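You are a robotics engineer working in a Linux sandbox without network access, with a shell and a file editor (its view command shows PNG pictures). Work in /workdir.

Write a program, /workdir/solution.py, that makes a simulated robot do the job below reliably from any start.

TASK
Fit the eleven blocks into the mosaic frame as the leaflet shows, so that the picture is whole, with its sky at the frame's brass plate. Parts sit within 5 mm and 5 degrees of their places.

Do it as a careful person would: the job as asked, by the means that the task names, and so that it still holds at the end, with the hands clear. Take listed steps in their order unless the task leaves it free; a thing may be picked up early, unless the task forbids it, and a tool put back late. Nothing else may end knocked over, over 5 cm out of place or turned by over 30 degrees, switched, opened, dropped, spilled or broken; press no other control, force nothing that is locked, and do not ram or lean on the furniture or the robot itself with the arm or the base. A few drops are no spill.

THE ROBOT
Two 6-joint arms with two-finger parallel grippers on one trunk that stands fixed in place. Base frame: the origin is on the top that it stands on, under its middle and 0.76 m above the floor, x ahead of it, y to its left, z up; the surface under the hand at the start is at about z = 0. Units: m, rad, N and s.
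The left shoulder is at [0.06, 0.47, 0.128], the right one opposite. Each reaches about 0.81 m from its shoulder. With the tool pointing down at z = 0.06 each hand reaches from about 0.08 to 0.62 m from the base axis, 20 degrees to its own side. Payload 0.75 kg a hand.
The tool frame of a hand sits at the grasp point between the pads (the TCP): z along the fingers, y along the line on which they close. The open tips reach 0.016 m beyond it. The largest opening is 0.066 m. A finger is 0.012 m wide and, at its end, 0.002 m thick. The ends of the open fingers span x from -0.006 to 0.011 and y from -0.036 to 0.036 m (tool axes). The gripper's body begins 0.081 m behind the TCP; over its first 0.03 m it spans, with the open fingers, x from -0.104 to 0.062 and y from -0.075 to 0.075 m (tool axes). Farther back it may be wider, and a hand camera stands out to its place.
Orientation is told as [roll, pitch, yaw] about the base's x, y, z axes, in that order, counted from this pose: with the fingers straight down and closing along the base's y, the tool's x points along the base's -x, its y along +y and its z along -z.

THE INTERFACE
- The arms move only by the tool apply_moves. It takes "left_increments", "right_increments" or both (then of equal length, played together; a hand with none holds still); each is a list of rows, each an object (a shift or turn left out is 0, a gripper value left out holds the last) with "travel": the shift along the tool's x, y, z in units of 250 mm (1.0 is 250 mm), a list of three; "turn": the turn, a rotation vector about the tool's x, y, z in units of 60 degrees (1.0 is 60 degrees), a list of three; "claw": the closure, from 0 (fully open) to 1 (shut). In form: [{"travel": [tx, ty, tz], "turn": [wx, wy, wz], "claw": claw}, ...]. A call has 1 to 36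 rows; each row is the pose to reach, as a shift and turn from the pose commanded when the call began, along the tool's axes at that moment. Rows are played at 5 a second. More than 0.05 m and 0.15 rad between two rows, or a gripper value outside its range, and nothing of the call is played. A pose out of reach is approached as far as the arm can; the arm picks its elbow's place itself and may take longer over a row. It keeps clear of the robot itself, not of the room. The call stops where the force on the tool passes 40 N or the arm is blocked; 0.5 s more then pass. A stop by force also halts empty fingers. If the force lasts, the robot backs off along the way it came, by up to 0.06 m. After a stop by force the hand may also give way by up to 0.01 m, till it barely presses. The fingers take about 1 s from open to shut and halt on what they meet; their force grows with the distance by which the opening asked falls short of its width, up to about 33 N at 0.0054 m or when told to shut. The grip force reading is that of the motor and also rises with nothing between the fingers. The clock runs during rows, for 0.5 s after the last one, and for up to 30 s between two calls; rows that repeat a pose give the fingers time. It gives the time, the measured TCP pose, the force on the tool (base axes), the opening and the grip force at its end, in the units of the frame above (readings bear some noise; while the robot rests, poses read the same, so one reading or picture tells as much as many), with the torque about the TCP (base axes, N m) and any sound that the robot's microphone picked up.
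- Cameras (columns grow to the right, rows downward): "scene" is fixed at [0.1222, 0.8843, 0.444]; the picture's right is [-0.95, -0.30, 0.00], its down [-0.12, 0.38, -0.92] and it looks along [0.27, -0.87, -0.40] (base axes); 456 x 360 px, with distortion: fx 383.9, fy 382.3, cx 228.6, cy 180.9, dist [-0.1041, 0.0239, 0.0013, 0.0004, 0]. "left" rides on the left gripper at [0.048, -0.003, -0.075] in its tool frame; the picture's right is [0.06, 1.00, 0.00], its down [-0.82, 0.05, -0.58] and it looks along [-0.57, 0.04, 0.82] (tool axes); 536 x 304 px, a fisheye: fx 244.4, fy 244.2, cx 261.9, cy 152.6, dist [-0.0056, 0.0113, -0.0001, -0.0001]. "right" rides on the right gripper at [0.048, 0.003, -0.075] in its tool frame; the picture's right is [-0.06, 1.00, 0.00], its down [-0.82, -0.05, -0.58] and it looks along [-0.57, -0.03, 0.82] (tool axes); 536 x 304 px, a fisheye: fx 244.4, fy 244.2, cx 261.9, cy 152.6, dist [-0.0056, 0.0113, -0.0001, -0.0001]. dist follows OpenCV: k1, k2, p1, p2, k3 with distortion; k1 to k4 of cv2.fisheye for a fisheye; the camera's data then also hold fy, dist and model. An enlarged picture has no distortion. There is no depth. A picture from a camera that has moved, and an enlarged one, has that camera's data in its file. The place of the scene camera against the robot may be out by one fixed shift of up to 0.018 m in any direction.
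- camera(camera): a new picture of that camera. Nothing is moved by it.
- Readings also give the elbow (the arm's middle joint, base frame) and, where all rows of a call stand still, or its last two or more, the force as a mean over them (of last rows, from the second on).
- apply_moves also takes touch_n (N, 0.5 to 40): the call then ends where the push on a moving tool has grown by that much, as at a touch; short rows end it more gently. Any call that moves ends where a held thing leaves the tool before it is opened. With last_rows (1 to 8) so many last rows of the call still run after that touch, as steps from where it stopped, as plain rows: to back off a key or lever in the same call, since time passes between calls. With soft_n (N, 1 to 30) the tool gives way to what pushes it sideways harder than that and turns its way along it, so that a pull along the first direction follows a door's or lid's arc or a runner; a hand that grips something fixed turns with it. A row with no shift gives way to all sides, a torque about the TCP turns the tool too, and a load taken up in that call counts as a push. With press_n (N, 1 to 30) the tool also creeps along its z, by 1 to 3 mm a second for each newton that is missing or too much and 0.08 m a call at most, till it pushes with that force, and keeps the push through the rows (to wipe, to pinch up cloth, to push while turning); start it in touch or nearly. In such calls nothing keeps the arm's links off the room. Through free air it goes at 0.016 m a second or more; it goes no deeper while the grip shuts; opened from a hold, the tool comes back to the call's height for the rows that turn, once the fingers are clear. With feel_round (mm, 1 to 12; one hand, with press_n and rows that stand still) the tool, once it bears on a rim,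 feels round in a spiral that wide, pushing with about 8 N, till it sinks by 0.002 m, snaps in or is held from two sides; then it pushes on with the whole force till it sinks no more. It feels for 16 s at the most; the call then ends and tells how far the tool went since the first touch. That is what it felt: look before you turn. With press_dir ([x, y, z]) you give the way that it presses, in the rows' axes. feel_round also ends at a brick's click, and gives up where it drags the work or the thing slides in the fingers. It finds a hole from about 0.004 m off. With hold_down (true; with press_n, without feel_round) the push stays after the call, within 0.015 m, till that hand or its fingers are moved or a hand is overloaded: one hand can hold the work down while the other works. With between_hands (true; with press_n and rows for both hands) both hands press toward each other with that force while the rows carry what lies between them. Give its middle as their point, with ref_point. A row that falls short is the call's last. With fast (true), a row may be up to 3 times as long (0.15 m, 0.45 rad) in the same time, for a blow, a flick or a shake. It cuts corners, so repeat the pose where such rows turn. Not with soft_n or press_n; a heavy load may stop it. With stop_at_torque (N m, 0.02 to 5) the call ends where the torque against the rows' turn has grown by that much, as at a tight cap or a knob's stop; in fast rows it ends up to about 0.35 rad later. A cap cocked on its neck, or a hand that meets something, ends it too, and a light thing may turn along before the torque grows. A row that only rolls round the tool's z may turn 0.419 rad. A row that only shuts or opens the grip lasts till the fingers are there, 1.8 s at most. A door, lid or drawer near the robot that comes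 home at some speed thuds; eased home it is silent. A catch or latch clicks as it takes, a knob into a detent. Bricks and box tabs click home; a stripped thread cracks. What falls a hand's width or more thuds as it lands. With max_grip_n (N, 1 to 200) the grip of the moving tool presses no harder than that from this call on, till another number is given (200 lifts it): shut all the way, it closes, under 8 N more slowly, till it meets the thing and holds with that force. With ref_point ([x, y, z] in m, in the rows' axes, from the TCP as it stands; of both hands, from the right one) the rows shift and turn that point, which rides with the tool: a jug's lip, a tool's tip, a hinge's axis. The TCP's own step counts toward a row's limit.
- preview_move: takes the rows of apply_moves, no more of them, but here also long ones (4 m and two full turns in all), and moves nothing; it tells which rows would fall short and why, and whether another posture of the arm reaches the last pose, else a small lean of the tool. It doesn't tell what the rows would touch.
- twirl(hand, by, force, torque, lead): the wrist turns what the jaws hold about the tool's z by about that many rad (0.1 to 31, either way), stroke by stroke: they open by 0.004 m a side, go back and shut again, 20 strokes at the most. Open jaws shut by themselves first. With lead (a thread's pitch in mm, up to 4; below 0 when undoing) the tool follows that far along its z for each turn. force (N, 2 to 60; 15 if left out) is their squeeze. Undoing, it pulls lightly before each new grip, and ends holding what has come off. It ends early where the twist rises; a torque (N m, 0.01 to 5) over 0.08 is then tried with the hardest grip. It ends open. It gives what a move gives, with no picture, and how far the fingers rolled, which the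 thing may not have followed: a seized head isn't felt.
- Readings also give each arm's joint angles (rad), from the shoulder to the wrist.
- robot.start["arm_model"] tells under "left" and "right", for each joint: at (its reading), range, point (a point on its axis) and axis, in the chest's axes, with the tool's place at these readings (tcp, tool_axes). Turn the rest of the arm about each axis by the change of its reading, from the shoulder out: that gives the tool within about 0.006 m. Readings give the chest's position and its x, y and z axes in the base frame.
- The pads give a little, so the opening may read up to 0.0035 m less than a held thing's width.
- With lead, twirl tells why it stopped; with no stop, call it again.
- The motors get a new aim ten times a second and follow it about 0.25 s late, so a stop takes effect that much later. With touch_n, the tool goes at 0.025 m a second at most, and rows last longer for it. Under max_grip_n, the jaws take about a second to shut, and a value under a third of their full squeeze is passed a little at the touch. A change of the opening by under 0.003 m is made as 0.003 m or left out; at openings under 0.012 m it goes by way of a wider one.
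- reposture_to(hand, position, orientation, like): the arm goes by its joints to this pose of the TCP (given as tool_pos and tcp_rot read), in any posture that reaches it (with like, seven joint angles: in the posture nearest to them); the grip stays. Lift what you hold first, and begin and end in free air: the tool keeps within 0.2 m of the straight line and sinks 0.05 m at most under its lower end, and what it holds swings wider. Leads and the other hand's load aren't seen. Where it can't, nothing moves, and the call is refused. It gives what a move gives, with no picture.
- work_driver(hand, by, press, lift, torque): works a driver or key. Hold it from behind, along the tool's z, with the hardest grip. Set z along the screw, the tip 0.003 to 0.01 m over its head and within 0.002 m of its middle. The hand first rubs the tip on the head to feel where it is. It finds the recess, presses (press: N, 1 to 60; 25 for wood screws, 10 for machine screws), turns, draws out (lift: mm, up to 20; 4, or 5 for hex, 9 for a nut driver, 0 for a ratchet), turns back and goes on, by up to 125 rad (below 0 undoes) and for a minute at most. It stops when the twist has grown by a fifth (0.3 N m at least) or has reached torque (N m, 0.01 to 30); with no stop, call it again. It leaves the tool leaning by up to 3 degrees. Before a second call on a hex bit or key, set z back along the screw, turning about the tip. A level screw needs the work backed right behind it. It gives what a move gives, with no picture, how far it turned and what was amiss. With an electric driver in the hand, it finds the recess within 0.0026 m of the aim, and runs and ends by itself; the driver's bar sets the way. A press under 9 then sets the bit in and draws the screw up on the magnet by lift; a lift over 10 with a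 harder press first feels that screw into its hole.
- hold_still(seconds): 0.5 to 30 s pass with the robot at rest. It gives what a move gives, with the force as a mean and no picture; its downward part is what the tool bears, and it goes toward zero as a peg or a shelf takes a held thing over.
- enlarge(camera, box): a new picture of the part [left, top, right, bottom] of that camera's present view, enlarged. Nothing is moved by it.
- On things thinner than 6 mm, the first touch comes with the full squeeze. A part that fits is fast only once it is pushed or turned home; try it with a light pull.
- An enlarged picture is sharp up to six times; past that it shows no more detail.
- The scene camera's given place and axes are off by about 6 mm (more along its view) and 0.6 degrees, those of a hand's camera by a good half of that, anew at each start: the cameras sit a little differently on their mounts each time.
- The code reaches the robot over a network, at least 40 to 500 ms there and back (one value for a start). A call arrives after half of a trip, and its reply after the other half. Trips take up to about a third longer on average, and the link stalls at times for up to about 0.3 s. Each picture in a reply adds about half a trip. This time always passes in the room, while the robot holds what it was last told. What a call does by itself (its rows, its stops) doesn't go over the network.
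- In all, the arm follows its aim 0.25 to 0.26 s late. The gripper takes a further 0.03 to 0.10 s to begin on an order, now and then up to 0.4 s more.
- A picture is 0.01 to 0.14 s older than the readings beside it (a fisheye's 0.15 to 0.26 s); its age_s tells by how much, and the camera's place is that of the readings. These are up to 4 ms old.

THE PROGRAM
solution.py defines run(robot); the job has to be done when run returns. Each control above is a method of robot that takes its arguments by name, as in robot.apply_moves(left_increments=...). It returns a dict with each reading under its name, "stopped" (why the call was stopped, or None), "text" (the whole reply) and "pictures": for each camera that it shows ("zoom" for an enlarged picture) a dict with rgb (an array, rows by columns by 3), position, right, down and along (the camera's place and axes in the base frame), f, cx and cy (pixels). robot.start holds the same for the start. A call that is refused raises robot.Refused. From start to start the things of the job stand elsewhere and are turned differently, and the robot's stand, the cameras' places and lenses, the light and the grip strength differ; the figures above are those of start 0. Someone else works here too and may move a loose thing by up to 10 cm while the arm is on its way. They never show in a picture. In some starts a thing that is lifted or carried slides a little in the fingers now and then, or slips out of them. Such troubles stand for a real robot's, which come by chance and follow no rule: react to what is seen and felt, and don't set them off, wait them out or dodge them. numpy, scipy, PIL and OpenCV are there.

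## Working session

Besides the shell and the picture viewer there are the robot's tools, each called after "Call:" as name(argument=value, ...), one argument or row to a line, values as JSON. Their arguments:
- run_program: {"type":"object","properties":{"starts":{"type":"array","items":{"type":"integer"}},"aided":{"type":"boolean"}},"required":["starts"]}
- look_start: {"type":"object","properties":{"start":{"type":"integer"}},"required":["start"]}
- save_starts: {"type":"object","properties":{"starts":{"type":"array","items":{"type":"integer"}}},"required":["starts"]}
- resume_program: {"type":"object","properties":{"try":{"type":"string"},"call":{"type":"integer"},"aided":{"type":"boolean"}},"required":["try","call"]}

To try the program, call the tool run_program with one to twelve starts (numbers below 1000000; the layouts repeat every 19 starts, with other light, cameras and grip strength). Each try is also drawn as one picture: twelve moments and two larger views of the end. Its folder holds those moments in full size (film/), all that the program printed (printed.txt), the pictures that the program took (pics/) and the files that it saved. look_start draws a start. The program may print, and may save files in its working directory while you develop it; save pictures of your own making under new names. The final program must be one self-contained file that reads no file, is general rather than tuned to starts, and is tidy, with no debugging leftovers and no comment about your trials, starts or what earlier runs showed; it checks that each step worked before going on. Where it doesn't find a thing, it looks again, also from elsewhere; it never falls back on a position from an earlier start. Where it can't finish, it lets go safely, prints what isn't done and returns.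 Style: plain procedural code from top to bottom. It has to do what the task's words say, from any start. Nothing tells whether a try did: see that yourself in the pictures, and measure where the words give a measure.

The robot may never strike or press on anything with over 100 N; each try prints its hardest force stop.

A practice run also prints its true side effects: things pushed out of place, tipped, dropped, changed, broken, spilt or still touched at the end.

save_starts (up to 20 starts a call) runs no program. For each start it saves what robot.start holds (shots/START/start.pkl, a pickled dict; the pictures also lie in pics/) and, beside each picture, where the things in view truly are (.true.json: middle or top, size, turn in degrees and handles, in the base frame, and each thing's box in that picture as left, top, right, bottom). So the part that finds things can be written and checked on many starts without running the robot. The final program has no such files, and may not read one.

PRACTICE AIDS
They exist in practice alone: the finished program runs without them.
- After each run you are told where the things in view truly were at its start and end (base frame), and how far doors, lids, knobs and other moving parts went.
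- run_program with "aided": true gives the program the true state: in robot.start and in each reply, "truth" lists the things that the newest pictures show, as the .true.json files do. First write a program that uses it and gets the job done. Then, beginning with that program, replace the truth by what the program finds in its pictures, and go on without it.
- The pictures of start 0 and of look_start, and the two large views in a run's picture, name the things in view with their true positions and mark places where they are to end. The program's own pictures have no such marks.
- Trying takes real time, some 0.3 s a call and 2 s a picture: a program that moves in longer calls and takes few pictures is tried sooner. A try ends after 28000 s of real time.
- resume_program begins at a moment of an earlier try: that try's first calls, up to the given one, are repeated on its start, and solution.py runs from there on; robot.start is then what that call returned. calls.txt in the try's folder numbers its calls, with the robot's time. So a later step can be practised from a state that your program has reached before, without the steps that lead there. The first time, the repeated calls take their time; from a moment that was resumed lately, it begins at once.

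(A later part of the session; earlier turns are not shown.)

```bash
cd /workdir && cat src/f_plan.py src/e_look.py
```

```text
# ---------------------------------------------------------------- choosing a grip

DEPTH = 8.5 * MM
PLAY = 6 * MM  # how far the fingers open to let go
HOVER = 0.036
TILTED = 0.25


def spans(spots, x):
    """The stretches of cells that the line at x crosses, as their middles and lengths."""
    ys = np.sort(spots[np.abs(spots[:, 0] - x) < CELL / 2, 1])
    runs = np.split(ys, np.nonzero(np.diff(ys) > 1.5 * CELL)[0] + 1)
    return {(round(run.mean(), 5), len(run)) for run in runs if len(run)}


def grips(key):
    """Ways to hold the block by two opposite sides, with the tool's pose in the block's axes."""
    result = []
    for quarter in range(4):
        turn = rot([0, 0, quarter * np.pi / 2])
        spots = CELLS[key] @ turn[:2, :2]
        for x in np.arange(spots[:, 0].min() - 0.007, spots[:, 0].max() + 0.008, 0.007):
            for y, count in sorted(spans(spots, x - 0.006) & spans(spots, x + 0.006)):
                for pitch in np.radians([0, -15, 15, -28, 28, -40, 38]) if count < 3 else ():
                    width, lever = count * CELL - 2 * INSET, abs(x - spots[:, 0].mean())
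                    tip = pose(turn @ [x, y, 0.004 * abs(pitch) - DEPTH], turn @ rot([0, pitch, 0]) @ DOWN)
                    cost = 20 * lever + 8 * abs(y - spots[:, 1].mean()) + (3.5 if pitch < 0 else 2.5) * pitch ** 2
                    result.append(SimpleNamespace(tool=tip @ pose(-TIP), width=width, cost=cost,
                                                  opening=min(width + 0.015, WIDEST)))
    return result


def strain(job, arm, scene, tools, extra, least):
    """A cost for passing through these poses that grows near joint limits and obstacles; infinite if impossible."""
    postures = [posture(job, arm, tool) for tool in tools]
    if any(joints is None for joints in postures) or np.ptp(postures, axis=0).max() > 1:
        return np.inf
    cost = 0
    for joints in postures:
        body, fingers = room_for(job, arm, scene, joints, extra)
        if body < 0 or fingers < least:
            return np.inf
        margin = margins(joints)
        cost = max(cost, 60 * max(0.012 - body, 0) + 150 * max(3 * least - fingers, 0)
                   + 3 * max(0.35 - margin[2], 0) + 8 * max(0.1 - margin.min(), 0))
    return cost


def pick_cost(job, arm, scene, place, grip, least=0.0017):
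    tool = place @ grip.tool
    tools = [tool @ pose([0, 0, -back]) for back in (0, 0.02, 0.05)] + [shifted(tool, [0, 0, 0.025])]
    return strain(job, arm, scene, tools, finger_points(grip.opening), least)


def seat_cost(job, arm, scene, key, grip):
    """Fingers that must stop on a neighbour's top and let the block fall the last bit cost extra."""
    tool = job.mosaic @ home(key) @ grip.tool
    for rise in (0, 0.003, DEPTH + 0.003):
        tools = [shifted(tool, [0, 0, z]) for z in (rise, HOVER)]
        cost = strain(job, arm, scene, tools, finger_points(grip.width + PLAY + 0.003), 0.0003)
        if cost < np.inf:
            break
    return cost + 100 * rise


def can_seat(job, arm):
    """Whether the hand can bring its block home as it holds it now."""
    tool = job.mosaic @ home(arm.held) @ inv(arm.hold)
    postures = [posture(job, arm, shifted(tool, [0, 0, z])) for z in (0.005, HOVER)]
    return all(joints is not None and room_for(job, arm, scenery(job, job.blocks), joints, TIP[None])[0] > -0.004
               for joints in postures)


def stages(job, key, scene, ends):
    """Free, level places on the board and on the table, those nearest to the given ones first."""
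    places, corners = [], block_points(key)
    corners = corners[corners[:, 2] == 0]
    for x, y, yaw in np.mgrid[-0.24:0.07:0.03, -0.36:0.37:0.06, 0:6.28:np.pi / 6].reshape(3, -1).T:
        place = pose([x, y, THICK + BOARD_Z * (x > -0.12)], [0, 0, yaw])
        top = carry(place, corners)
        if (x < -0.12 or top[:, 0].min() > -0.12) and distance(top, np.vstack([scene.low, scene.tall])) > 0.0195:
            places.append(place)
    return sorted(places, key=lambda place: sum(np.linalg.norm(gap(end, place) * [1, 1, 1, 0, 0, 0.04]) for end in ends))


def can_carry(job, arm, scene, key, grip, goal):
    """Whether clear ways lead to the block and from there to over the goal."""
    tool = job.blocks[key] @ grip.tool
    return bool(route(job, arm, scenery(job, job.blocks), tool_of(job, arm), tool @ pose([0, 0, -0.05]),
                      finger_points(WIDEST))
                and route(job, arm, scene, shifted(tool, [0, 0, 0.025]), shifted(goal @ grip.tool, [0, 0, HOVER]),
                          load_of(key, inv(grip.tool), grip.width)))


def best_of_each_kind(options):
    """Of the possible options, the cheapest for each arm and each attitude of the hand, cheapest first."""
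    kinds = {}
    for cost, arm, grip in sorted(options, key=lambda option: option[0]):
        if cost < np.inf:
            kinds.setdefault((arm.name, *grip.tool[:3, :3].round(2).ravel()), (cost, arm, grip))
    return list(kinds.values())


def cheapest(job, scene, place, options):
    """The option that costs least when the block is to be gripped at this place as well."""
    best = (np.inf, None, None)
    for cost, arm, grip in options:
        if cost < best[0]:
            best = min(best, (cost + pick_cost(job, arm, scene, place, grip), arm, grip), key=lambda option: option[0])
    return best


def plan(job, key):
    """The arm, the grip and, if the block must be put down and taken anew on its way, the place for that."""
    place, everything, rest = job.blocks[key], scenery(job, job.blocks), scenery(job, covers_of(job, key))
    takes, seats, plans = [], [], []
    for grip in grips(key):
        for arm in job.arms:
            failures = sum(other == key and np.abs(tool - grip.tool).max() < 0.1 for other, tool in job.tried)
            taking = grip.cost + pick_cost(job, arm, everything, place, grip) + 0.6 * failures
            seating = seat_cost(job, arm, rest, key, grip)
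            takes.append((taking, arm, grip))
            seats.append((grip.cost + seating, arm, grip))
            plans.append((taking + seating, arm, grip, None))
    takes, seats = best_of_each_kind(takes), best_of_each_kind(seats)
    plans = [option for option in plans if option[0] < np.inf]
    if takes and seats and all(option[0] > takes[0][0] + seats[0][0] + 1.5 for option in plans):
        staged = []
        for stage in stages(job, key, rest, [place, job.mosaic @ home(key)]):
            there = scenery(job, dict(job.blocks, **{key: stage}))
            onward = cheapest(job, there, stage, seats)[0]
            cost, arm, grip = cheapest(job, there, stage, takes if onward < np.inf else [])
            staged += [(cost + onward + 1.5, arm, grip, stage)] if arm else []
            if len(staged) > 30:
                break
        plans += staged
    for cost, arm, grip, stage in sorted(plans, key=lambda option: round(option[0], 1))[:25]:
        if can_carry(job, arm, rest, key, grip, job.mosaic @ home(key) if stage is None else stage):
            say(job, "plan", key, arm.name, "cost", round(cost, 2), "at", mm(carry(grip.tool, TIP)), "width", round(grip.width, 3), "yaw", round(np.degrees(yaw_of(grip.tool @ pose(turn=DOWN)))), "pitch", round(np.degrees(np.arcsin(grip.tool[2, 0]))), "stage", None if stage is None else mm(gap(np.eye(4), stage)))  #D
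            return arm, grip, stage
    return None


# ---------------------------------------------------------------- choosing a stroke

def trace(job, key, move):
    """The postures along a stroke's path, as far as the hand has room, and the shift that they make.

    The pads hold the better the steeper and the harder they bear, so the hand straightens up and presses as it goes.
    """
    arm, scene, postures, made, lean = move.arm, scenery(job, covers_of(job, key)), [], np.zeros(3), move.lean
    corners = [np.zeros(3), *move.path]
    shifts = [shift for a, b in zip(corners, corners[1:]) for shift in np.linspace(a, b, int(np.linalg.norm(b - a) / 0.002) + 2)]
    for count, shift in enumerate(shifts):
        press = min(0.006 + 0.0015 * count, 0.013)
        for less, needed in ((0.03 * np.sign(lean) * (abs(lean) > 0.3 and count > 0), 0.004), (0, -0.004)):
            tool = shifted(move.tool @ pose(move.contact, [0, lean - less - move.lean, 0]) @ pose(-move.contact), shift)
            touching, pressing = posture(job, arm, tool), posture(job, arm, shifted(tool, [0, 0, -press]))
            if (touching is not None and pressing is not None
                    and (room_for(job, arm, scene, touching, finger_points(0)) > np.array([needed, -0.004])).all()):
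                postures, made, lean = postures + [pressing], shift, lean - less
                break
        else:
            break
    return (postures, made) if np.linalg.norm(made) >= min(move.least, np.linalg.norm(corners[-1])) else (None, None)


def stroke(job, key, spots, path, least=0.02):
    """How the closed fingertips can lie on one of these spots of the block's top and draw it along a path, or None.

    The hand must have room to go at least the given length of it. Only the pads
    hold by friction, so it leans only about the line on which the fingers close.
    """
    place, scene, fingers, options = job.blocks[key], scenery(job, covers_of(job, key)), finger_points(0), []
    beginning = path[0] * min(1, 0.02 / np.linalg.norm(path[0]))
    for lean, toward in [(sign * lean, toward) for lean in (0, 12, 20, 28, 34, 40, 45, 50, 55) for sign in (1, -1)
                         for toward in range(0, 360, 10) if lean or sign > 0]:
        turn = Rotation.from_euler("yz", [lean, toward], degrees=True).as_matrix() @ DOWN
        contact = TIP - [0.005 * np.sign(np.round(turn[:, 0] @ place[:3, 2], 1)), 0, 0]
        top_in_view = turn @ [0.32, 0, -0.95] @ place[:3, 2] > 0.45
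        for rank, spot in enumerate(spots if top_in_view else ()):
            tool = pose(carry(place, [*spot, 0]), turn) @ pose(-contact)
            tools = [tool, tool @ pose([0, 0, -0.05]), shifted(tool, [0, 0, 0.01]), shifted(tool, beginning)]
            for arm in job.arms:
                cost = abs(lean) / 40 + 0.1 * rank
                if all(cost < option.cost + 0.3 for option in options):
                    cost += strain(job, arm, scene, tools, fingers, -0.0012)
                    if cost < np.inf and posture(job, arm, shifted(tool, [0, 0, -0.013])) is not None:
                        options.append(SimpleNamespace(cost=cost, arm=arm, tool=tool, spot=np.r_[spot, 0], path=path,
                                                       least=least, contact=contact, lean=np.radians(lean)))
    for move in sorted(options, key=lambda option: option.cost)[:20]:
        if trace(job, key, move)[0] and route(job, move.arm, scenery(job, job.blocks), tool_of(job, move.arm),
                                              move.tool @ pose([0, 0, -0.05]), finger_points(WIDEST)):
            say(job, "stroke", key, move.arm.name, "cost", round(move.cost, 2), "spot", mm(move.spot), "shift", mm(path), "axis", move.tool[:3, 2].round(2), "x", move.tool[:3, 0].round(2))  #D
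            return move
    return None


def middle_spots(key):
    """Spots well inside the block's top, the nearest to its middle first."""
    spots = np.array([(a + b) / 2 for i, a in enumerate(CELLS[key]) for b in CELLS[key][i:]
                      if np.linalg.norm(a - b) < 1.1 * CELL])
    return spots[np.argsort(np.linalg.norm(spots - CELLS[key].mean(0), axis=1))]


def can_grip(job, key, place, others, most):
    """Whether the block can be gripped at this place, among these others, at a cost under most."""
    scene = scenery(job, dict(others, **{key: place}))
    return any(pick_cost(job, arm, scene, place, grip) < most
               for grip in sorted(grips(key), key=lambda grip: grip.cost) for arm in job.arms)


def draw_along(job, key, way, shift):
    """A stroke that shifts the block, or None.

    A tilted block is first pressed flat, from near its upper edge, and then has to go well away from where it fell.
    """
    place, spots, ahead = job.blocks[key], middle_spots(key)[:5], way @ job.blocks[key][:3, :2]
    if tilt_of(place) < TILTED:
        return stroke(job, key, [*spots - 0.004 * ahead, *spots], [shift])
    uphill = place[2, :2] / np.sin(tilt_of(place))
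    spots = spots[(spots - spots[0]) @ ahead < 0.012] + 0.006 * uphill
    flatten = np.r_[0.012 * place[:2, :2] @ uphill, shift[2] - 0.006 * np.sin(tilt_of(place))]
    return stroke(job, key, spots, [flatten, flatten + shift * [1, 1, 0]], 0.05)


def way_out(job, key):
    """A stroke along the shortest free way that takes the block to where it can be gripped, or None."""
    place = job.blocks[key]
    rim = carry(levelled(place), at_height(walk(outline(key), 0.005)[0], -0.012))
    angles = np.arctan2(-place[1, 3] / 4, -0.04 - place[0, 3]) + 0.4 * np.array([0, 1, -1, 2, -2, 3, -3, 4, -4, 6, -6, 8])
    ways = at_height(np.c_[np.cos(angles), np.sin(angles)], 0)
    tilted = tilt_of(place) > TILTED
    if tilted:  # drawn straight up its slope, it would roll over
        ways = ways[np.abs(ways @ place[:3, 2]) < 0.8 * np.sin(tilt_of(place))]
    for others in (covers_of(job, key), {other: job.blocks[other] for other in job.seated}):
        scene = scenery(job, others)
        solids = np.vstack([scene.low, scene.tall])
        least = min(distance(rim, solids), 0.002) - 0.001
        for length in (0.06,) if tilted else (0.035, 0.055, 0.08, 0.11):
            for way in ways:
                if all(distance(rim + part * way, solids) > least for part in np.linspace(0, length, 11)):
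                    goal = resting(job, key, levelled(shifted(place, length * way), place[2, 3] + 0.006))
                    useful = tilted or can_grip(job, key, goal, others, 0.6)
                    move = useful and draw_along(job, key, way, gap(place, goal)[:3])
                    if move:
                        return move
    return None


def resting(job, key, place):
    """The place lowered till the block meets something."""
    points, solids = block_points(key), scenery(job, covers_of(job, key)).low
    drop = next((z for z in np.arange(0, 0.3, MM) if distance(carry(place, points) - [0, 0, z], solids) < -0.0015), 0)
    return shifted(place, [0, 0, -max(drop - 0.002, 0)])
# ---------------------------------------------------------------- looking

SURE, LIKELY, POSSIBLE = 0.7, 0.6, 0.5
SEATED_SLACK = np.array([0.001, 0.001, 0.0002, 0.003, 0.003, 0.02])
LEVEL_SLACK = np.array([0.005, 0.005, 0.005, 0.004, 0.004, 0.1])
HELD_SLACK = np.array([0.003, 0.003, 0.003, 0.02, 0.02, 0.03])


def take_view(job, arm):
    """An enlarged picture from the hand, without the fingers and what lies outside the camera's own picture."""
    lens = job.robot.start["pictures"][arm.name]
    rows = len(lens["rgb"])
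    box = [int(lens["cx"] - 165), 0, int(lens["cx"] + 165), rows]
    picture = job.robot.enlarge(camera=arm.name, box=box)["pictures"]["zoom"]
    arm.joints = inverse(arm, read_camera(picture) @ inv(arm.told_mount))
    view = new_view(picture, tool_of(job, arm) @ arm.mount)
    hide_fingers(view, arm.mount, arm.width)
    v, u = (np.indices(view.hidden.shape) - view.centre[::-1, None, None]) / view.f
    slant = np.hypot(u, v) + 1e-9
    view.hidden[np.abs(lens["cy"] + lens["f"] * np.arctan(slant) * v / slant - rows / 2) > rows / 2] = 1
    job.calls += 1; view.entry = dict(tag="view", call=job.calls, hand=arm.name, picture=picture, camera=view.camera, mount=arm.mount, width=arm.width, joints=arm.joints, offsets=arm.offsets, room=job.room, held=arm.held, hold=arm.hold, blocks=dict(job.blocks), seated=list(job.seated), truth=job.truth(), found={}); job.log.append(view.entry)  #D
    return view


def viewpoint(target, angles, back):
    return pose(target, Rotation.from_euler("xyz", angles).as_matrix() @ DOWN) @ pose([0, 0, -back])


def covers_of(job, key):
    return {other: job.blocks[other] for other in job.blocks if other != key}


def sight_frame(job, arm, view, reaches=(0.004, 0.012)):
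    """Find the camera's place from the frame and the blocks in it, and theirs in turn; tells whether it could."""
    covers = {key: job.blocks[key] for key in job.blocks if key not in job.seated}
    if arm.held:
        covers[arm.held] = tool_of(job, arm) @ arm.hold
    places = dict({key: levelled(job.blocks[key], SEAT_Z) for key in job.seated}, frame=job.mosaic)
    slacks = dict({key: SEATED_SLACK for key in job.seated}, frame=FIXED)
    results = []
    for reach in reaches:
        pixels = reach * view.f / (1.2 * (view.camera[2, 3] - SEAT_Z))
        results.append(fit(view, places, slacks, np.r_[np.geomspace(max(pixels, 6), 3, 6), 2.5],
                           reach * np.array([0.7, 0.7, 0.7, 3, 3, 3]), covers=covers))
        if results[-1].agreement > SURE:
            break
    result = max(results, key=lambda each: each.agreement)
    say(job, "   frame", *["%.2f" % r.agreement for r in results], round(result.support["frame"][BORDER], 2), round(result.share["frame"], 2), mm(np.diag(result.doubt) ** 0.5), "moved", mm(gap(tool_of(job, arm), result.camera @ inv(arm.mount)))); view.entry["frame_fit"] = result  #D
    if result.agreement < POSSIBLE:
        return False
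    view.camera = result.camera
    learn(job, arm, result.camera @ inv(arm.mount), result.doubt)
    for key in list(job.seated):
        if result.share[key] > 0.25 and result.support[key][PRINT] > POSSIBLE:
            job.blocks[key] = result.places[key]
        elif result.share[key] > 0.6 and max(result.support[key]) < 0.2:
            say(job, "SETBACK", "(%s is gone)" % key)  #D
            forget(job, key)
    return True


def park(job, arm):
    if np.abs(arm.joints - parked(arm)).max() > 0.1:
        go(job, arm, tool_of(job, arm, parked(arm)), None if arm.held else WIDEST)


def make_way(job, arm):
    park(job, job.arms[1 - job.arms.index(arm)])


def look_at(job, arm, target, back):
    """A view of a spot from as nearly above as the arm can get, or None."""
    make_way(job, arm)
    scene, load = scenery(job, job.blocks), finger_points(WIDEST)
    leans = sorted(np.mgrid[-2:3, -2:3].reshape(2, -1).T * 0.22, key=np.linalg.norm)
    for roll, pitch in leans:
        goal = viewpoint(target, [roll, pitch, 0], back)
        joints = posture(job, arm, goal)
        if (joints is not None and (margins(joints) > [0.015, 0.1, 0.18, 0.3, 0.1, 0.1]).all()
                and min(room_for(job, arm, scene, joints, load)) > 0.015):
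            go(job, arm, goal, WIDEST)
            return take_view(job, arm)
    return None


def seek_frame(job, arm):
    """Look for the frame from one spot after another, and the first time for the camera's place on the hand."""
    for x, y in ((-0.07, 0), (-0.12, 0), (-0.07, 0.12), (-0.07, -0.12), (0, 0), (-0.17, 0.1 * arm.side), (-0.05, 0)):
        view = look_at(job, arm, [x, y, FLOOR_Z], 0.2)
        if view is None:
            continue
        mount = find_mount(view, arm.mount, arm.width) if arm.mount is arm.told_mount else None
        if mount is not None:
            say(job, "mount", arm.name, mm(gap(arm.mount, mount)))  #D
            view.camera, arm.mount = tool_of(job, arm) @ mount, mount
            hide_fingers(view, mount, arm.width)
        frame = find_frame(view, np.array([x + 0.07, y, RIM_Z]), 0.25)
        if frame is not None and arm.mount is not arm.told_mount:
            return frame
    raise Setback("the %s camera did not find the frame and its own fingers" % arm.name)


def calibrate(job, arm):
    """Find the frame, and from views of it the errors of the arm's joints."""
    frame = seek_frame(job, arm)
    job.mosaic = pose(turn=[0, 0, np.round(yaw_of(frame) / (np.pi / 2)) * np.pi / 2])
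    learn(job, arm, job.mosaic @ inv(frame) @ tool_of(job, arm), np.diag([0.002] * 3 + [0.007] * 3) ** 2)
    seen = 0
    for x, y, roll, yaw in ((-0.06, 0.05, 0, -1.5), (-0.05, 0, -0.45, 0.9), (0.02, 0.17, 0.2, -1.7)):
        goal = viewpoint([x, y * arm.side, FLOOR_Z], [roll * arm.side, 0, yaw * arm.side], 0.11)
        if route(job, arm, scenery(job, job.blocks), tool_of(job, arm), goal, finger_points(WIDEST)):
            go(job, arm, goal)
            seen += sight_frame(job, arm, take_view(job, arm), (0.012, 0.025))
    say(job, "calibrated", arm.name, seen, mm(arm.offsets), mm(gap(np.eye(4), job.room)))  #D
    return seen > 0


def trace_frame(job):
    """Look for the frame anew and, if it has been moved, note its new place and that of the blocks in it."""
    frame = levelled(seek_frame(job, next(arm for arm in job.arms if not arm.held)), 0)
    if np.linalg.norm(gap(job.mosaic, frame) * [1, 1, 0, 0, 0, 0.1]) > 0.008:
        say(job, "SETBACK", "(frame moved)", mm(gap(job.mosaic, frame)))  #D
        for key in job.seated:
            job.blocks[key] = frame @ inv(job.mosaic) @ job.blocks[key]
        job.mosaic = frame


def prefer_level(view, key, found, starts, covers):
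    """Glare can feign a tilt: gives a level place and its score instead of those found, if it is nearly as good."""
    level = max((track_block(view, key, levelled(start), LEVEL_SLACK, 0.003, covers) for start in starts),
                key=lambda each: each[1])
    return level if level[1] > found[1] - 0.035 else found


def is_free(job, key, place):
    """Whether nothing else is known to be at this place of the block."""
    scene = scenery(job, covers_of(job, key))
    return distance(carry(place, at_height(CELLS[key], -0.003)), np.vstack([scene.low, scene.tall])) > 0


def search(job, keys, near=None):
    """Look over the table, from the given place outward, till these blocks are found; tells whether they are.

    A doubtful find gets a closer look, and stands only if no view gives a better one.
    """
    spots = [(x, y, 0.21) for y in (-0.3, 0.3) for x in (-0.07, 0.05)] + [(-0.19, -0.3, 0.21), (0.14, -0.27, 0.28)]
    spots += [(x, y, 0.21) for y in (0.3, -0.1, 0.1, -0.42, 0.42) for x in (-0.2, -0.11, -0.01, 0.08)]
    if near is not None:
        spots = [(near[0] + x, near[1], 0.2) for x in (-0.02, -0.11, 0.06)] + sorted(
            spots, key=lambda spot: np.hypot(spot[0] - near[0], spot[1] - near[1]))
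    scores, doubtful = {key: POSSIBLE for key in keys if key not in job.blocks}, {}
    for count, (x, y, back) in enumerate(spots):
        wanted = [key for key in scores if scores[key] < (SURE if count < 5 and near is None else LIKELY)]
        if not wanted:
            break
        arm = job.arms[int(carry(job.room, [x, y, 0])[1] < 0)]
        view = look_at(job, arm, [x, y, 0.03], back)
        for key in wanted if view else ():
            for level in (0.028,) if near is None else (0.028, 0.055):
                place, score = find_block(view, key, np.array([x + 0.04, y, level]), 0.22)
                if score > max(scores[key], LIKELY):
                    job.blocks[key], scores[key] = prefer_level(view, key, (place, score), [place], {})[0], score
                    say(job, "found", key, round(score, 2), "off", job.off(key, job.blocks[key])); view.entry["found"][key] = job.blocks[key]  #D
                elif score > scores[key] and is_free(job, key, place):
                    doubtful[key], scores[key] = place, score
                    spots.insert(max(count + 1, 4), (place[0, 3] - 0.02, place[1, 3], 0.15))
                    say(job, "doubtful", key, round(score, 2), "off", job.off(key, place))  #D
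                if scores[key] > SURE:
                    break
    job.blocks.update({key: place for key, place in doubtful.items() if key not in job.blocks and is_free(job, key, place)})
    return all(key in job.blocks for key in keys)


def locate(job, view, key, reach):
    """A block's place near the one noted, and its score."""
    before, covers = job.blocks[key], covers_of(job, key)
    found = track_block(view, key, before, reach=reach, covers=covers)
    if found[1] < SURE:
        found = max(found, find_block(view, key, before[:3, 3], 0.12), key=lambda each: each[1])
    return prefer_level(view, key, found, [found[0], before], covers)


def sight_block(job, arm, key, reach):
    """Look at a block near the hand and note where it and those beside it are now; tells how far it seems moved."""
    view, before = take_view(job, arm), job.blocks[key]
    if np.abs(carry(inv(job.mosaic), before[:3, 3])[:2]).max() < 0.11:
        sight_frame(job, arm, view)
    place, score = locate(job, view, key, reach)
    say(job, "  sight", key, round(score, 2), "moved", mm(gap(before, place)), "off", job.off(key, place)); view.entry["found"][key] = place  #D
    if score < POSSIBLE:
        forget(job, key)
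        raise Setback("the %s block is not where it was" % NAMES[key])
    job.blocks[key] = place
    for other, was in covers_of(job, key).items():
        if other not in job.seated and np.linalg.norm(gap(was, place)[:3]) < 0.13:
            now, score = track_block(view, other, was, reach=max(reach, 0.006), covers=covers_of(job, other))
            if score > SURE:
                job.blocks[other] = now
                view.entry["found"][other] = now  #D
    return np.abs(gap(before, place)[:3]).max()


def forget(job, key):
    job.lost[key] = job.blocks.pop(key)[:3, 3]
    job.seated = [other for other in job.seated if other != key]


def inspect(job, keys):
    """Look at these blocks in the frame from above, with the hand that is nearer."""
    x, y, _ = np.mean([job.blocks[key][:3, 3] for key in keys], 0)
    arm = job.arms[int(carry(job.room, [x, y, 0])[1] < 0)]
    view = look_at(job, arm, [x / 2 - 0.05, y / 2, SEAT_Z], 0.11)
    job.seated = [key for key in job.seated if key not in keys]
    if view is None or not sight_frame(job, arm, view, (0.004, 0.012, 0.025)):
        trace_frame(job)
        raise Setback("the frame is not where it was")
    for key in keys:
        job.blocks[key], score = locate(job, view, key, 0.005)
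        say(job, "  inspect", key, round(score, 2), "off", job.off(key, job.blocks[key])); view.entry["found"][key] = job.blocks[key]  #D
        if score < POSSIBLE:
            forget(job, key)


def sight_load(job, arm):
    """Look at the held block and note how it sits between the fingers now; gives the view."""
    key, view, tool = arm.held, take_view(job, arm), tool_of(job, arm)
    place, score = track_block(view, key, tool @ arm.hold, HELD_SLACK, 0.003)
    if score < SURE:
        place, score = max([(place, score)] + [
            track_block(view, key, tool @ pose(TIP, [0, pitch, 0]) @ pose([0, 0, 0.003] - TIP) @ arm.hold, reach=0.008)
            for pitch in (0, -0.2, 0.2, -0.45, 0.45)], key=lambda found: found[1])
    say(job, "   load", key, round(score, 2), "width", arm.width, "slid", mm(gap(arm.hold, inv(tool) @ place)), "off", job.off(key, place)); view.entry["found"][key] = place  #D
    if score < POSSIBLE or arm.width < 0.02:
        raise Setback("the %s block is not seen in the hand" % NAMES[key])
    arm.hold = inv(tool) @ place
    return view
```

```bash
cd /workdir && cat src/0_debug.py; cut -c1-200 runs/029_start5/say.txt | sed -n 1,200p | tail -90
```

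```text
import pickle, time  #D
def mm(v): return "[" + " ".join("%.1f" % (1000 * a) for a in np.ravel(v)) + "]"  #D
def say(job, *words):  #D
    if not hasattr(job, "log"): return print(*words)  #D
    with open("say.txt", "a") as out: print("%d %.0fs" % (job.calls, job.reply["t"]), *words, file=out)  #D
    if words[0] in ("SETBACK", "END") and tuple(map(str, words)) != getattr(job, "said", None): job.said = tuple(map(str, words)); print(job.calls, *words)  #D
def debug(job):  #D
    job.log, job.calls, job.reply, robot = [], 0, job.robot.start, job.robot  #D
    last = [robot.start]  #D
    class Spy:  #D
        start, Refused = robot.start, getattr(robot, "Refused", Exception)  #D
        def __getattr__(self, name):  #D
            def call(**args):  #D
                last[0] = getattr(robot, name)(**args); return last[0]  #D
            return call  #D
    job.robot = Spy()  #D
    job.truth = lambda: {t["name"]: t for t in last[0].get("truth", [])}  #D
    def off(key, place):  #D
        t, f = job.truth().get(NAMES[key] + " mosaic block"), {t["name"]: t for t in robot.start.get("truth", [])}.get("mosaic frame")  #D
        if not t or not f or place is None: return "-"  #D
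        return mm(carry(place, [0, 0, -0.01]) - t["centre"] + [*f["centre"][:2], 0]) + " yaw %.1f tilt %.1f/%s" % (np.degrees(wrapped(yaw_of(place) - np.radians(t["yaw"]))), np.degrees(tilt_of(place)), t["tilt"])  #D
    job.off = off  #D
def worst(job):  #D
    o = np.array([offset(job, k) for k in job.seated] or [np.zeros(6)])  #D
    return "worst %.1f mm %.1f deg" % (1000 * np.hypot(o[:, 0], o[:, 1]).max(), np.degrees(np.abs(o[:, 5]).max()))  #D
133 263s       inch [-2.4 0.2 -3.1 13.9 6.1 1.9] step [0.0 5.3 0.0 9.0 3.5 -3.4] [0.0 0.0 0.0 -0.0 -0.0 0.0]
135 264s    load h 0.84 width 0.0541 slid [0.1 -0.0 -0.1 2.9 -6.1 2.6] off [-1.0 -0.9 0.9] yaw -0.9 tilt 1.9/0
135 264s    frame 0.84 0.89 0.32 [0.4 0.5 0.3 2.2 2.6 1.5] moved [0.1 0.3 0.2 -0.3 1.0 -0.8]
135 264s    NOW [3.9 -5.0 13.0 -12.2 -32.2 0.4] off [-0.9 -0.6 1.0] yaw -1.0 tilt 2.0/0
135 264s   rise [2.0]
135 264s       inch [1.8 2.3 0.0 36.8 -15.6 -0.4] step [0.0 0.0 -0.0 1.1 -14.3 -5.1] [0.0 0.0 0.0 0.0 0.0 -0.0]
136 266s       inch [0.3 1.0 5.1 34.1 -16.6 2.4] step [0.0 -8.4 0.0 2.3 -2.3 -7.4] [0.0 0.0 0.0 0.0 -0.0 -2.0]
137 267s       inch [0.6 0.6 4.0 30.4 -15.7 -4.4] step [0.0 -6.7 0.0 0.0 -2.4 0.0] [0.0 -0.0 0.0 0.0 -0.0 -0.0]
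138 268s       inch [-0.3 -0.5 -4.5 19.8 -7.2 -4.4] step [0.0 7.5 0.0 0.0 -1.8 1.6] [0.0 -0.0 0.0 0.0 -2.0 0.0]
140 269s    load h 0.79 width 0.0541 slid [-0.1 0.0 0.1 3.6 -2.5 -0.3] off [-0.3 -0.7 0.7] yaw -0.8 tilt 2.3/1
140 269s    frame 0.83 0.89 0.29 [0.3 0.4 0.2 2.0 2.5 1.4] moved [0.1 -0.3 -0.1 -0.1 0.2 -0.0]
140 269s    NOW [3.4 -5.5 1.6 -19.6 -35.0 2.9] off [-0.3 -1.1 0.6] yaw -0.8 tilt 2.3/1
140 269s       inch [9.4 8.5 0.4 35.1 -19.3 -2.9] step [-6.2 3.6 -0.0 10.2 -54.6 -11.3] [0.0 0.0 0.0 0.0 -0.0 0.0]
141 271s       inch [2.0 2.7 0.7 4.0 -7.8 6.5] step [0.0 0.0 -0.0 1.3 -14.1 -8.5] [-0.0 0.0 0.0 0.0 -0.0 -0.0]
142 272s       inch [1.9 2.7 0.7 3.9 -7.8 7.5] step [0.0 0.0 0.0 1.6 -13.8 -9.6] [0.0 0.0 0.0 2.0 -2.0 -2.0]
144 274s       inch [0.0 0.0 12.0 0.0 0.0 0.0] step [0.0 -20.3 0.0 -0.0 9.4 4.1] [0.0 0.0 0.0 0.0 -0.0 -0.0]
148 278s    frame 0.89 0.91 0.45 [0.4 0.4 0.3 2.2 2.4 1.3] moved [-0.9 -0.3 0.3 1.5 -2.9 0.7]
148 278s   sight h 0.84 moved [-1.6 -1.2 -0.3 2.0 -8.9 6.5] off [-0.4 -0.7 0.0] yaw -0.0 tilt 0.0/0
148 278s SEAT h [-1.3 0.6 0.0 0.1 0.1 -0.7] [0.0]
148 278s SEAT h [-1.3 0.6 0.0 0.1 0.1 -0.7] [0.0]
148 278s plan m right cost 2.26 at [-0.0 -0.0 -7.5] width 0.027 yaw 90 pitch 15 stage [0.0 -300.0 29.0 0.0 0.0 2618.0]
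152 292s   sight m 0.81 moved [-0.3 2.1 -0.4 -17.5 -3.9 -11.6] off [-1.1 0.7 -1.0] yaw 0.2 tilt 0.0/0
154 295s   sight m 0.89 moved [-0.2 0.0 0.3 -0.1 -0.4 -1.9] off [-1.3 0.7 -0.7] yaw 0.1 tilt 0.0/0
154 295s       inch [1.3 0.1 -2.3 0.8 0.0 -1.5] step [0.0 7.0 -0.0 -6.0 -7.8 7.2] [0.0 0.0 0.0 0.0 0.0 0.0]
155 296s       inch [-2.8 -0.5 -2.1 -2.3 12.3 3.3] step [0.0 3.4 -0.0 10.8 10.0 -11.0] [0.0 0.0 0.0 -0.0 -0.0 0.0]
156 297s       inch [3.1 -0.1 -7.6 2.0 -8.4 4.5] step [-3.8 21.8 0.0 -7.4 -22.9 2.5] [0.0 0.0 0.0 0.0 0.0 -0.0]
157 298s       inch [-0.2 -0.3 -6.3 -1.5 -0.8 2.2] step [0.0 16.5 -0.0 -2.5 -7.0 2.1] [-0.0 0.0 0.0 -0.0 -0.0 2.0]
158 299s       inch [-1.2 -1.0 -1.6 -1.7 -1.0 0.9] step [0.0 3.3 0.0 0.0 5.4 0.0] [0.0 0.0 0.0 -0.0 -0.0 0.0]
159 300s   at grip [0.2 0.0 0.1 -3.4 6.8 -2.1]
162 304s    load m 0.89 width 0.0258 slid [2.2 -0.2 0.0 0.8 0.2 4.2] off [-1.7 0.4 -0.1] yaw -0.2 tilt 0.6/0
166 317s    load m 0.89 width 0.0258 slid [-0.0 0.0 0.0 -0.3 1.1 -1.9] off [-1.2 -0.1 -0.0] yaw 0.1 tilt 0.2/0
167 319s       inch [0.7 0.4 -4.4 1.5 -7.1 2.8] step [0.0 14.6 -0.0 3.9 -11.1 -9.0] [0.0 0.0 0.0 0.0 0.0 0.0]
168 320s       inch [-0.1 0.2 -3.0 2.3 -5.1 3.7] step [0.0 9.6 0.0 2.9 -5.3 -7.8] [0.0 0.0 0.0 2.0 -0.0 -2.0]
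170 323s       inch [0.0 0.0 12.0 0.0 0.0 0.0] step [0.0 -37.9 0.0 -6.0 20.1 10.9] [0.0 0.0 0.0 0.0 -0.0 -0.0]
174 327s   sight m 0.87 moved [-1.7 -0.3 -0.9 3.2 -7.6 6.0] off [-0.9 -0.1 -0.8] yaw 0.1 tilt 0.0/0
174 327s plan m right cost 0.59 at [-0.0 -21.0 -7.5] width 0.027 yaw -90 pitch 15 stage None
177 338s   sight m 0.92 moved [1.6 0.6 0.0 0.2 -0.1 -6.1] off [0.7 0.5 -0.8] yaw -0.2 tilt 0.0/0
179 340s   sight m 0.93 moved [-0.1 -0.2 -0.1 0.3 -0.0 -0.4] off [0.6 0.3 -0.9] yaw -0.2 tilt 0.0/0
179 340s       inch [-0.1 -2.8 -3.3 -0.5 -1.5 -0.9] step [-6.0 9.3 -0.0 0.0 2.4 -2.7] [0.0 0.0 0.0 0.0 0.0 0.0]
180 342s       inch [-0.5 -3.1 -8.5 4.4 -10.0 -1.3] step [-4.3 -0.0 30.3 -4.3 -41.5 2.9] [-0.0 0.0 0.0 0.0 0.0 -0.0]
181 343s       inch [0.0 -1.7 -4.3 -3.5 -0.9 3.3] step [0.0 11.8 -0.0 -6.6 0.0 0.0] [-0.0 0.0 0.0 -2.0 -0.0 0.0]
182 344s   at grip [0.5 -0.3 0.3 -10.5 4.3 -0.2]
185 347s    load m 0.94 width 0.0258 slid [0.9 -0.2 -0.2 2.2 -6.9 4.7] off [-0.1 0.6 -1.5] yaw -0.6 tilt 1.2/1
188 354s    load m 0.81 width 0.0258 slid [-0.0 0.1 -0.1 1.2 -6.1 0.6] off [-1.3 0.2 0.6] yaw -0.4 tilt 0.5/1
188 354s    frame 0.82 0.98 0.23 [0.6 0.5 0.1 2.4 2.7 2.4] moved [0.4 -1.0 -0.5 -2.7 -1.4 -0.7]
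188 354s    NOW [3.0 -1.9 30.2 -6.3 -6.0 -7.5] off [-0.9 -0.9 0.2] yaw -0.4 tilt 0.5/1
188 354s   entry [1.4 -3.5 -2.4] room [4.0] [0. 1. 0.]
188 354s       inch [-1.3 2.2 -5.0 14.0 -10.5 5.1] step [3.6 9.3 0.0 0.0 -10.3 11.7] [0.0 0.0 0.0 0.0 0.0 0.0]
190 355s    load m 0.8 width 0.0258 slid [0.0 0.0 0.1 0.4 -3.0 0.4] off [-1.0 -1.5 0.2] yaw -0.4 tilt 0.5/0
190 355s    frame 0.81 0.98 0.22 [0.6 0.6 0.1 2.5 2.7 2.7] moved [-0.0 0.3 0.0 0.6 0.2 -0.1]
190 355s    NOW [-1.8 -6.1 25.2 -8.7 0.1 -6.3] off [-1.0 -1.2 0.2] yaw -0.4 tilt 0.5/0
190 355s   entry [1.4 -3.5 -2.3] room [4.0] [0. 1. 0.]
190 355s       inch [2.9 -2.5 0.1 8.3 -13.1 3.9] step [-4.9 0.0 0.0 -4.5 0.0 2.8] [0.0 0.0 0.0 0.0 -0.0 0.0]
191 357s       inch [-0.1 -1.6 -4.5 -3.1 -11.0 12.9] step [0.0 7.9 -0.0 -3.5 3.9 -10.0] [-0.0 0.0 0.0 -2.0 0.0 0.0]
192 358s       inch [-1.2 -0.3 -4.6 5.9 -6.9 7.8] step [0.0 7.4 0.0 4.1 0.0 -4.2] [0.0 0.0 0.0 -0.0 0.0 -0.0]
193 359s       inch [0.5 -1.1 -3.2 5.6 -14.7 1.6] step [0.0 6.0 0.0 -4.6 0.0 3.3] [0.0 0.0 0.0 0.0 0.0 -0.0]
195 360s    load m 0.72 width 0.0258 slid [0.0 -0.0 0.0 1.6 -1.1 -0.2] off [-0.5 -0.5 -0.0] yaw -0.4 tilt 1.9/2
195 360s    frame 0.66 0.66 0.97 0.16 [0.7 0.8 0.1 3.8 3.3 3.5] moved [0.3 -0.2 0.0 -2.4 2.2 0.3]
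195 360s    NOW [2.0 -6.4 9.9 -24.9 -27.0 -7.4] off [-0.2 -0.7 -0.1] yaw -0.4 tilt 2.1/2
195 360s   rise [2.0]
195 360s       inch [2.9 0.7 0.0 27.7 -25.0 7.4] step [-3.2 0.0 -0.0 -3.1 -11.1 3.4] [0.0 0.0 0.0 -0.0 0.0 0.0]
196 362s       inch [-0.8 -1.2 -0.0 11.6 -19.2 12.1] step [0.0 0.0 0.0 0.0 4.8 -4.0] [-0.0 0.0 0.0 -0.0 -0.0 0.0]
197 363s       inch [-0.4 -1.4 -4.6 6.0 -18.4 13.0] step [0.0 8.0 -0.0 -2.0 2.3 -7.8] [0.0 0.0 0.0 0.0 0.0 -2.0]
199 364s    load m 0.73 width 0.0258 slid [0.0 0.0 -0.0 1.6 -0.5 0.1] off [-0.9 -0.2 -0.7] yaw -0.5 tilt 2.4/2
199 364s    frame 0.67 0.68 0.95 0.13 [0.8 0.8 0.2 3.9 3.2 4.5] moved [0.1 -0.1 -0.1 -0.5 1.4 1.7]
199 364s    NOW [2.6 -6.2 1.2 -28.5 -32.8 -6.9] off [-0.9 -0.3 -0.8] yaw -0.4 tilt 2.5/2
199 364s       inch [10.1 8.7 0.8 33.0 -28.3 6.8] step [-5.9 2.9 0.0 -14.0 -54.9 0.0] [0.0 0.0 0.0 -0.0 0.0 -0.0]
200 365s       inch [1.4 3.6 0.7 2.9 -7.3 7.3] step [0.0 0.0 0.0 0.0 -15.6 -7.8] [-0.0 0.0 0.0 -0.0 -0.0 0.0]
201 366s       inch [1.3 3.6 0.8 2.9 -7.3 7.3] step [0.0 0.0 -0.0 0.0 -15.4 -8.0] [0.0 0.0 0.0 0.0 -2.0 -2.0]
203 369s       inch [0.0 0.0 12.0 0.0 0.0 0.0] step [0.0 -21.5 0.0 0.0 10.1 -6.3] [0.0 0.0 0.0 0.0 -0.0 -4.0]
207 372s    frame 0.92 0.99 0.35 [0.6 0.4 0.1 2.0 2.2 1.7] moved [-0.8 -0.2 0.1 3.5 -5.6 -1.3]
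207 372s   sight m 0.85 moved [-2.2 -0.3 -1.5 3.0 -9.3 -0.6] off [-1.4 -0.8 -0.3] yaw -0.5 tilt 0.0/0
207 372s SEAT m [-2.2 0.6 -0.3 0.1 0.1 -7.9] [-0.3]
207 372s SEAT m [-2.2 0.6 -0.3 0.1 0.1 -7.9] [-0.3]
207 372s plan c right cost 0.93 at [14.0 -14.0 -8.5] width 0.027 yaw 180 pitch 0 stage None
210 383s   sight c 0.82 moved [-0.3 -0.4 -2.4 -0.1 0.3 -1.1] off [0.1 -2.4 -1.2] yaw -0.3 tilt 0.0/0
212 385s   sight c 0.86 moved [-0.6 0.0 0.5 -0.4 -0.0 -0.8] off [-0.5 -2.3 -0.7] yaw -0.3 tilt 0.0/0
212 385s       inch [-0.0 0.2 -3.6 -4.4 5.4 -0.3] step [0.0 14.5 0.0 0.0 -7.8 0.0] [0.0 0.0 0.0 0.0 0.0 0.0]
213 386s       inch [0.3 0.1 -8.7 5.9 0.4 -1.0] step [0.0 33.9 0.0 0.0 -20.1 0.0] [0.0 0.0 0.0 0.0 -0.0 0.0]
214 388s       inch [0.1 0.1 -5.0 20.9 -2.1 -2.5] step [0.0 18.8 0.0 -0.0 -12.1 1.7] [0.0 0.0 0.0 0.0 -0.0 0.0]
215 389s   at grip [-0.4 0.1 0.3 -29.1 4.2 2.8]
218 392s    load c 0.82 width 0.0262 slid [0.3 -0.0 -0.4 1.4 -0.7 -8.6] off [0.1 -2.7 -0.1] yaw 0.1 tilt 1.6/2
219 395s SETBACK the right arm was stopped: stopped in row 10 (right hand): the held thing left the tool; the commanded pose is now the measured one
281 558s SETBACK the corner block was not found
343 725s SETBACK the corner block was not found
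405 889s SETBACK the corner block was not found
467 1054s SETBACK the corner block was not found
529 1221s SETBACK the corner block was not found
591 1386s SETBACK the corner block was not found
653 1550s SETBACK the corner block was not found
```

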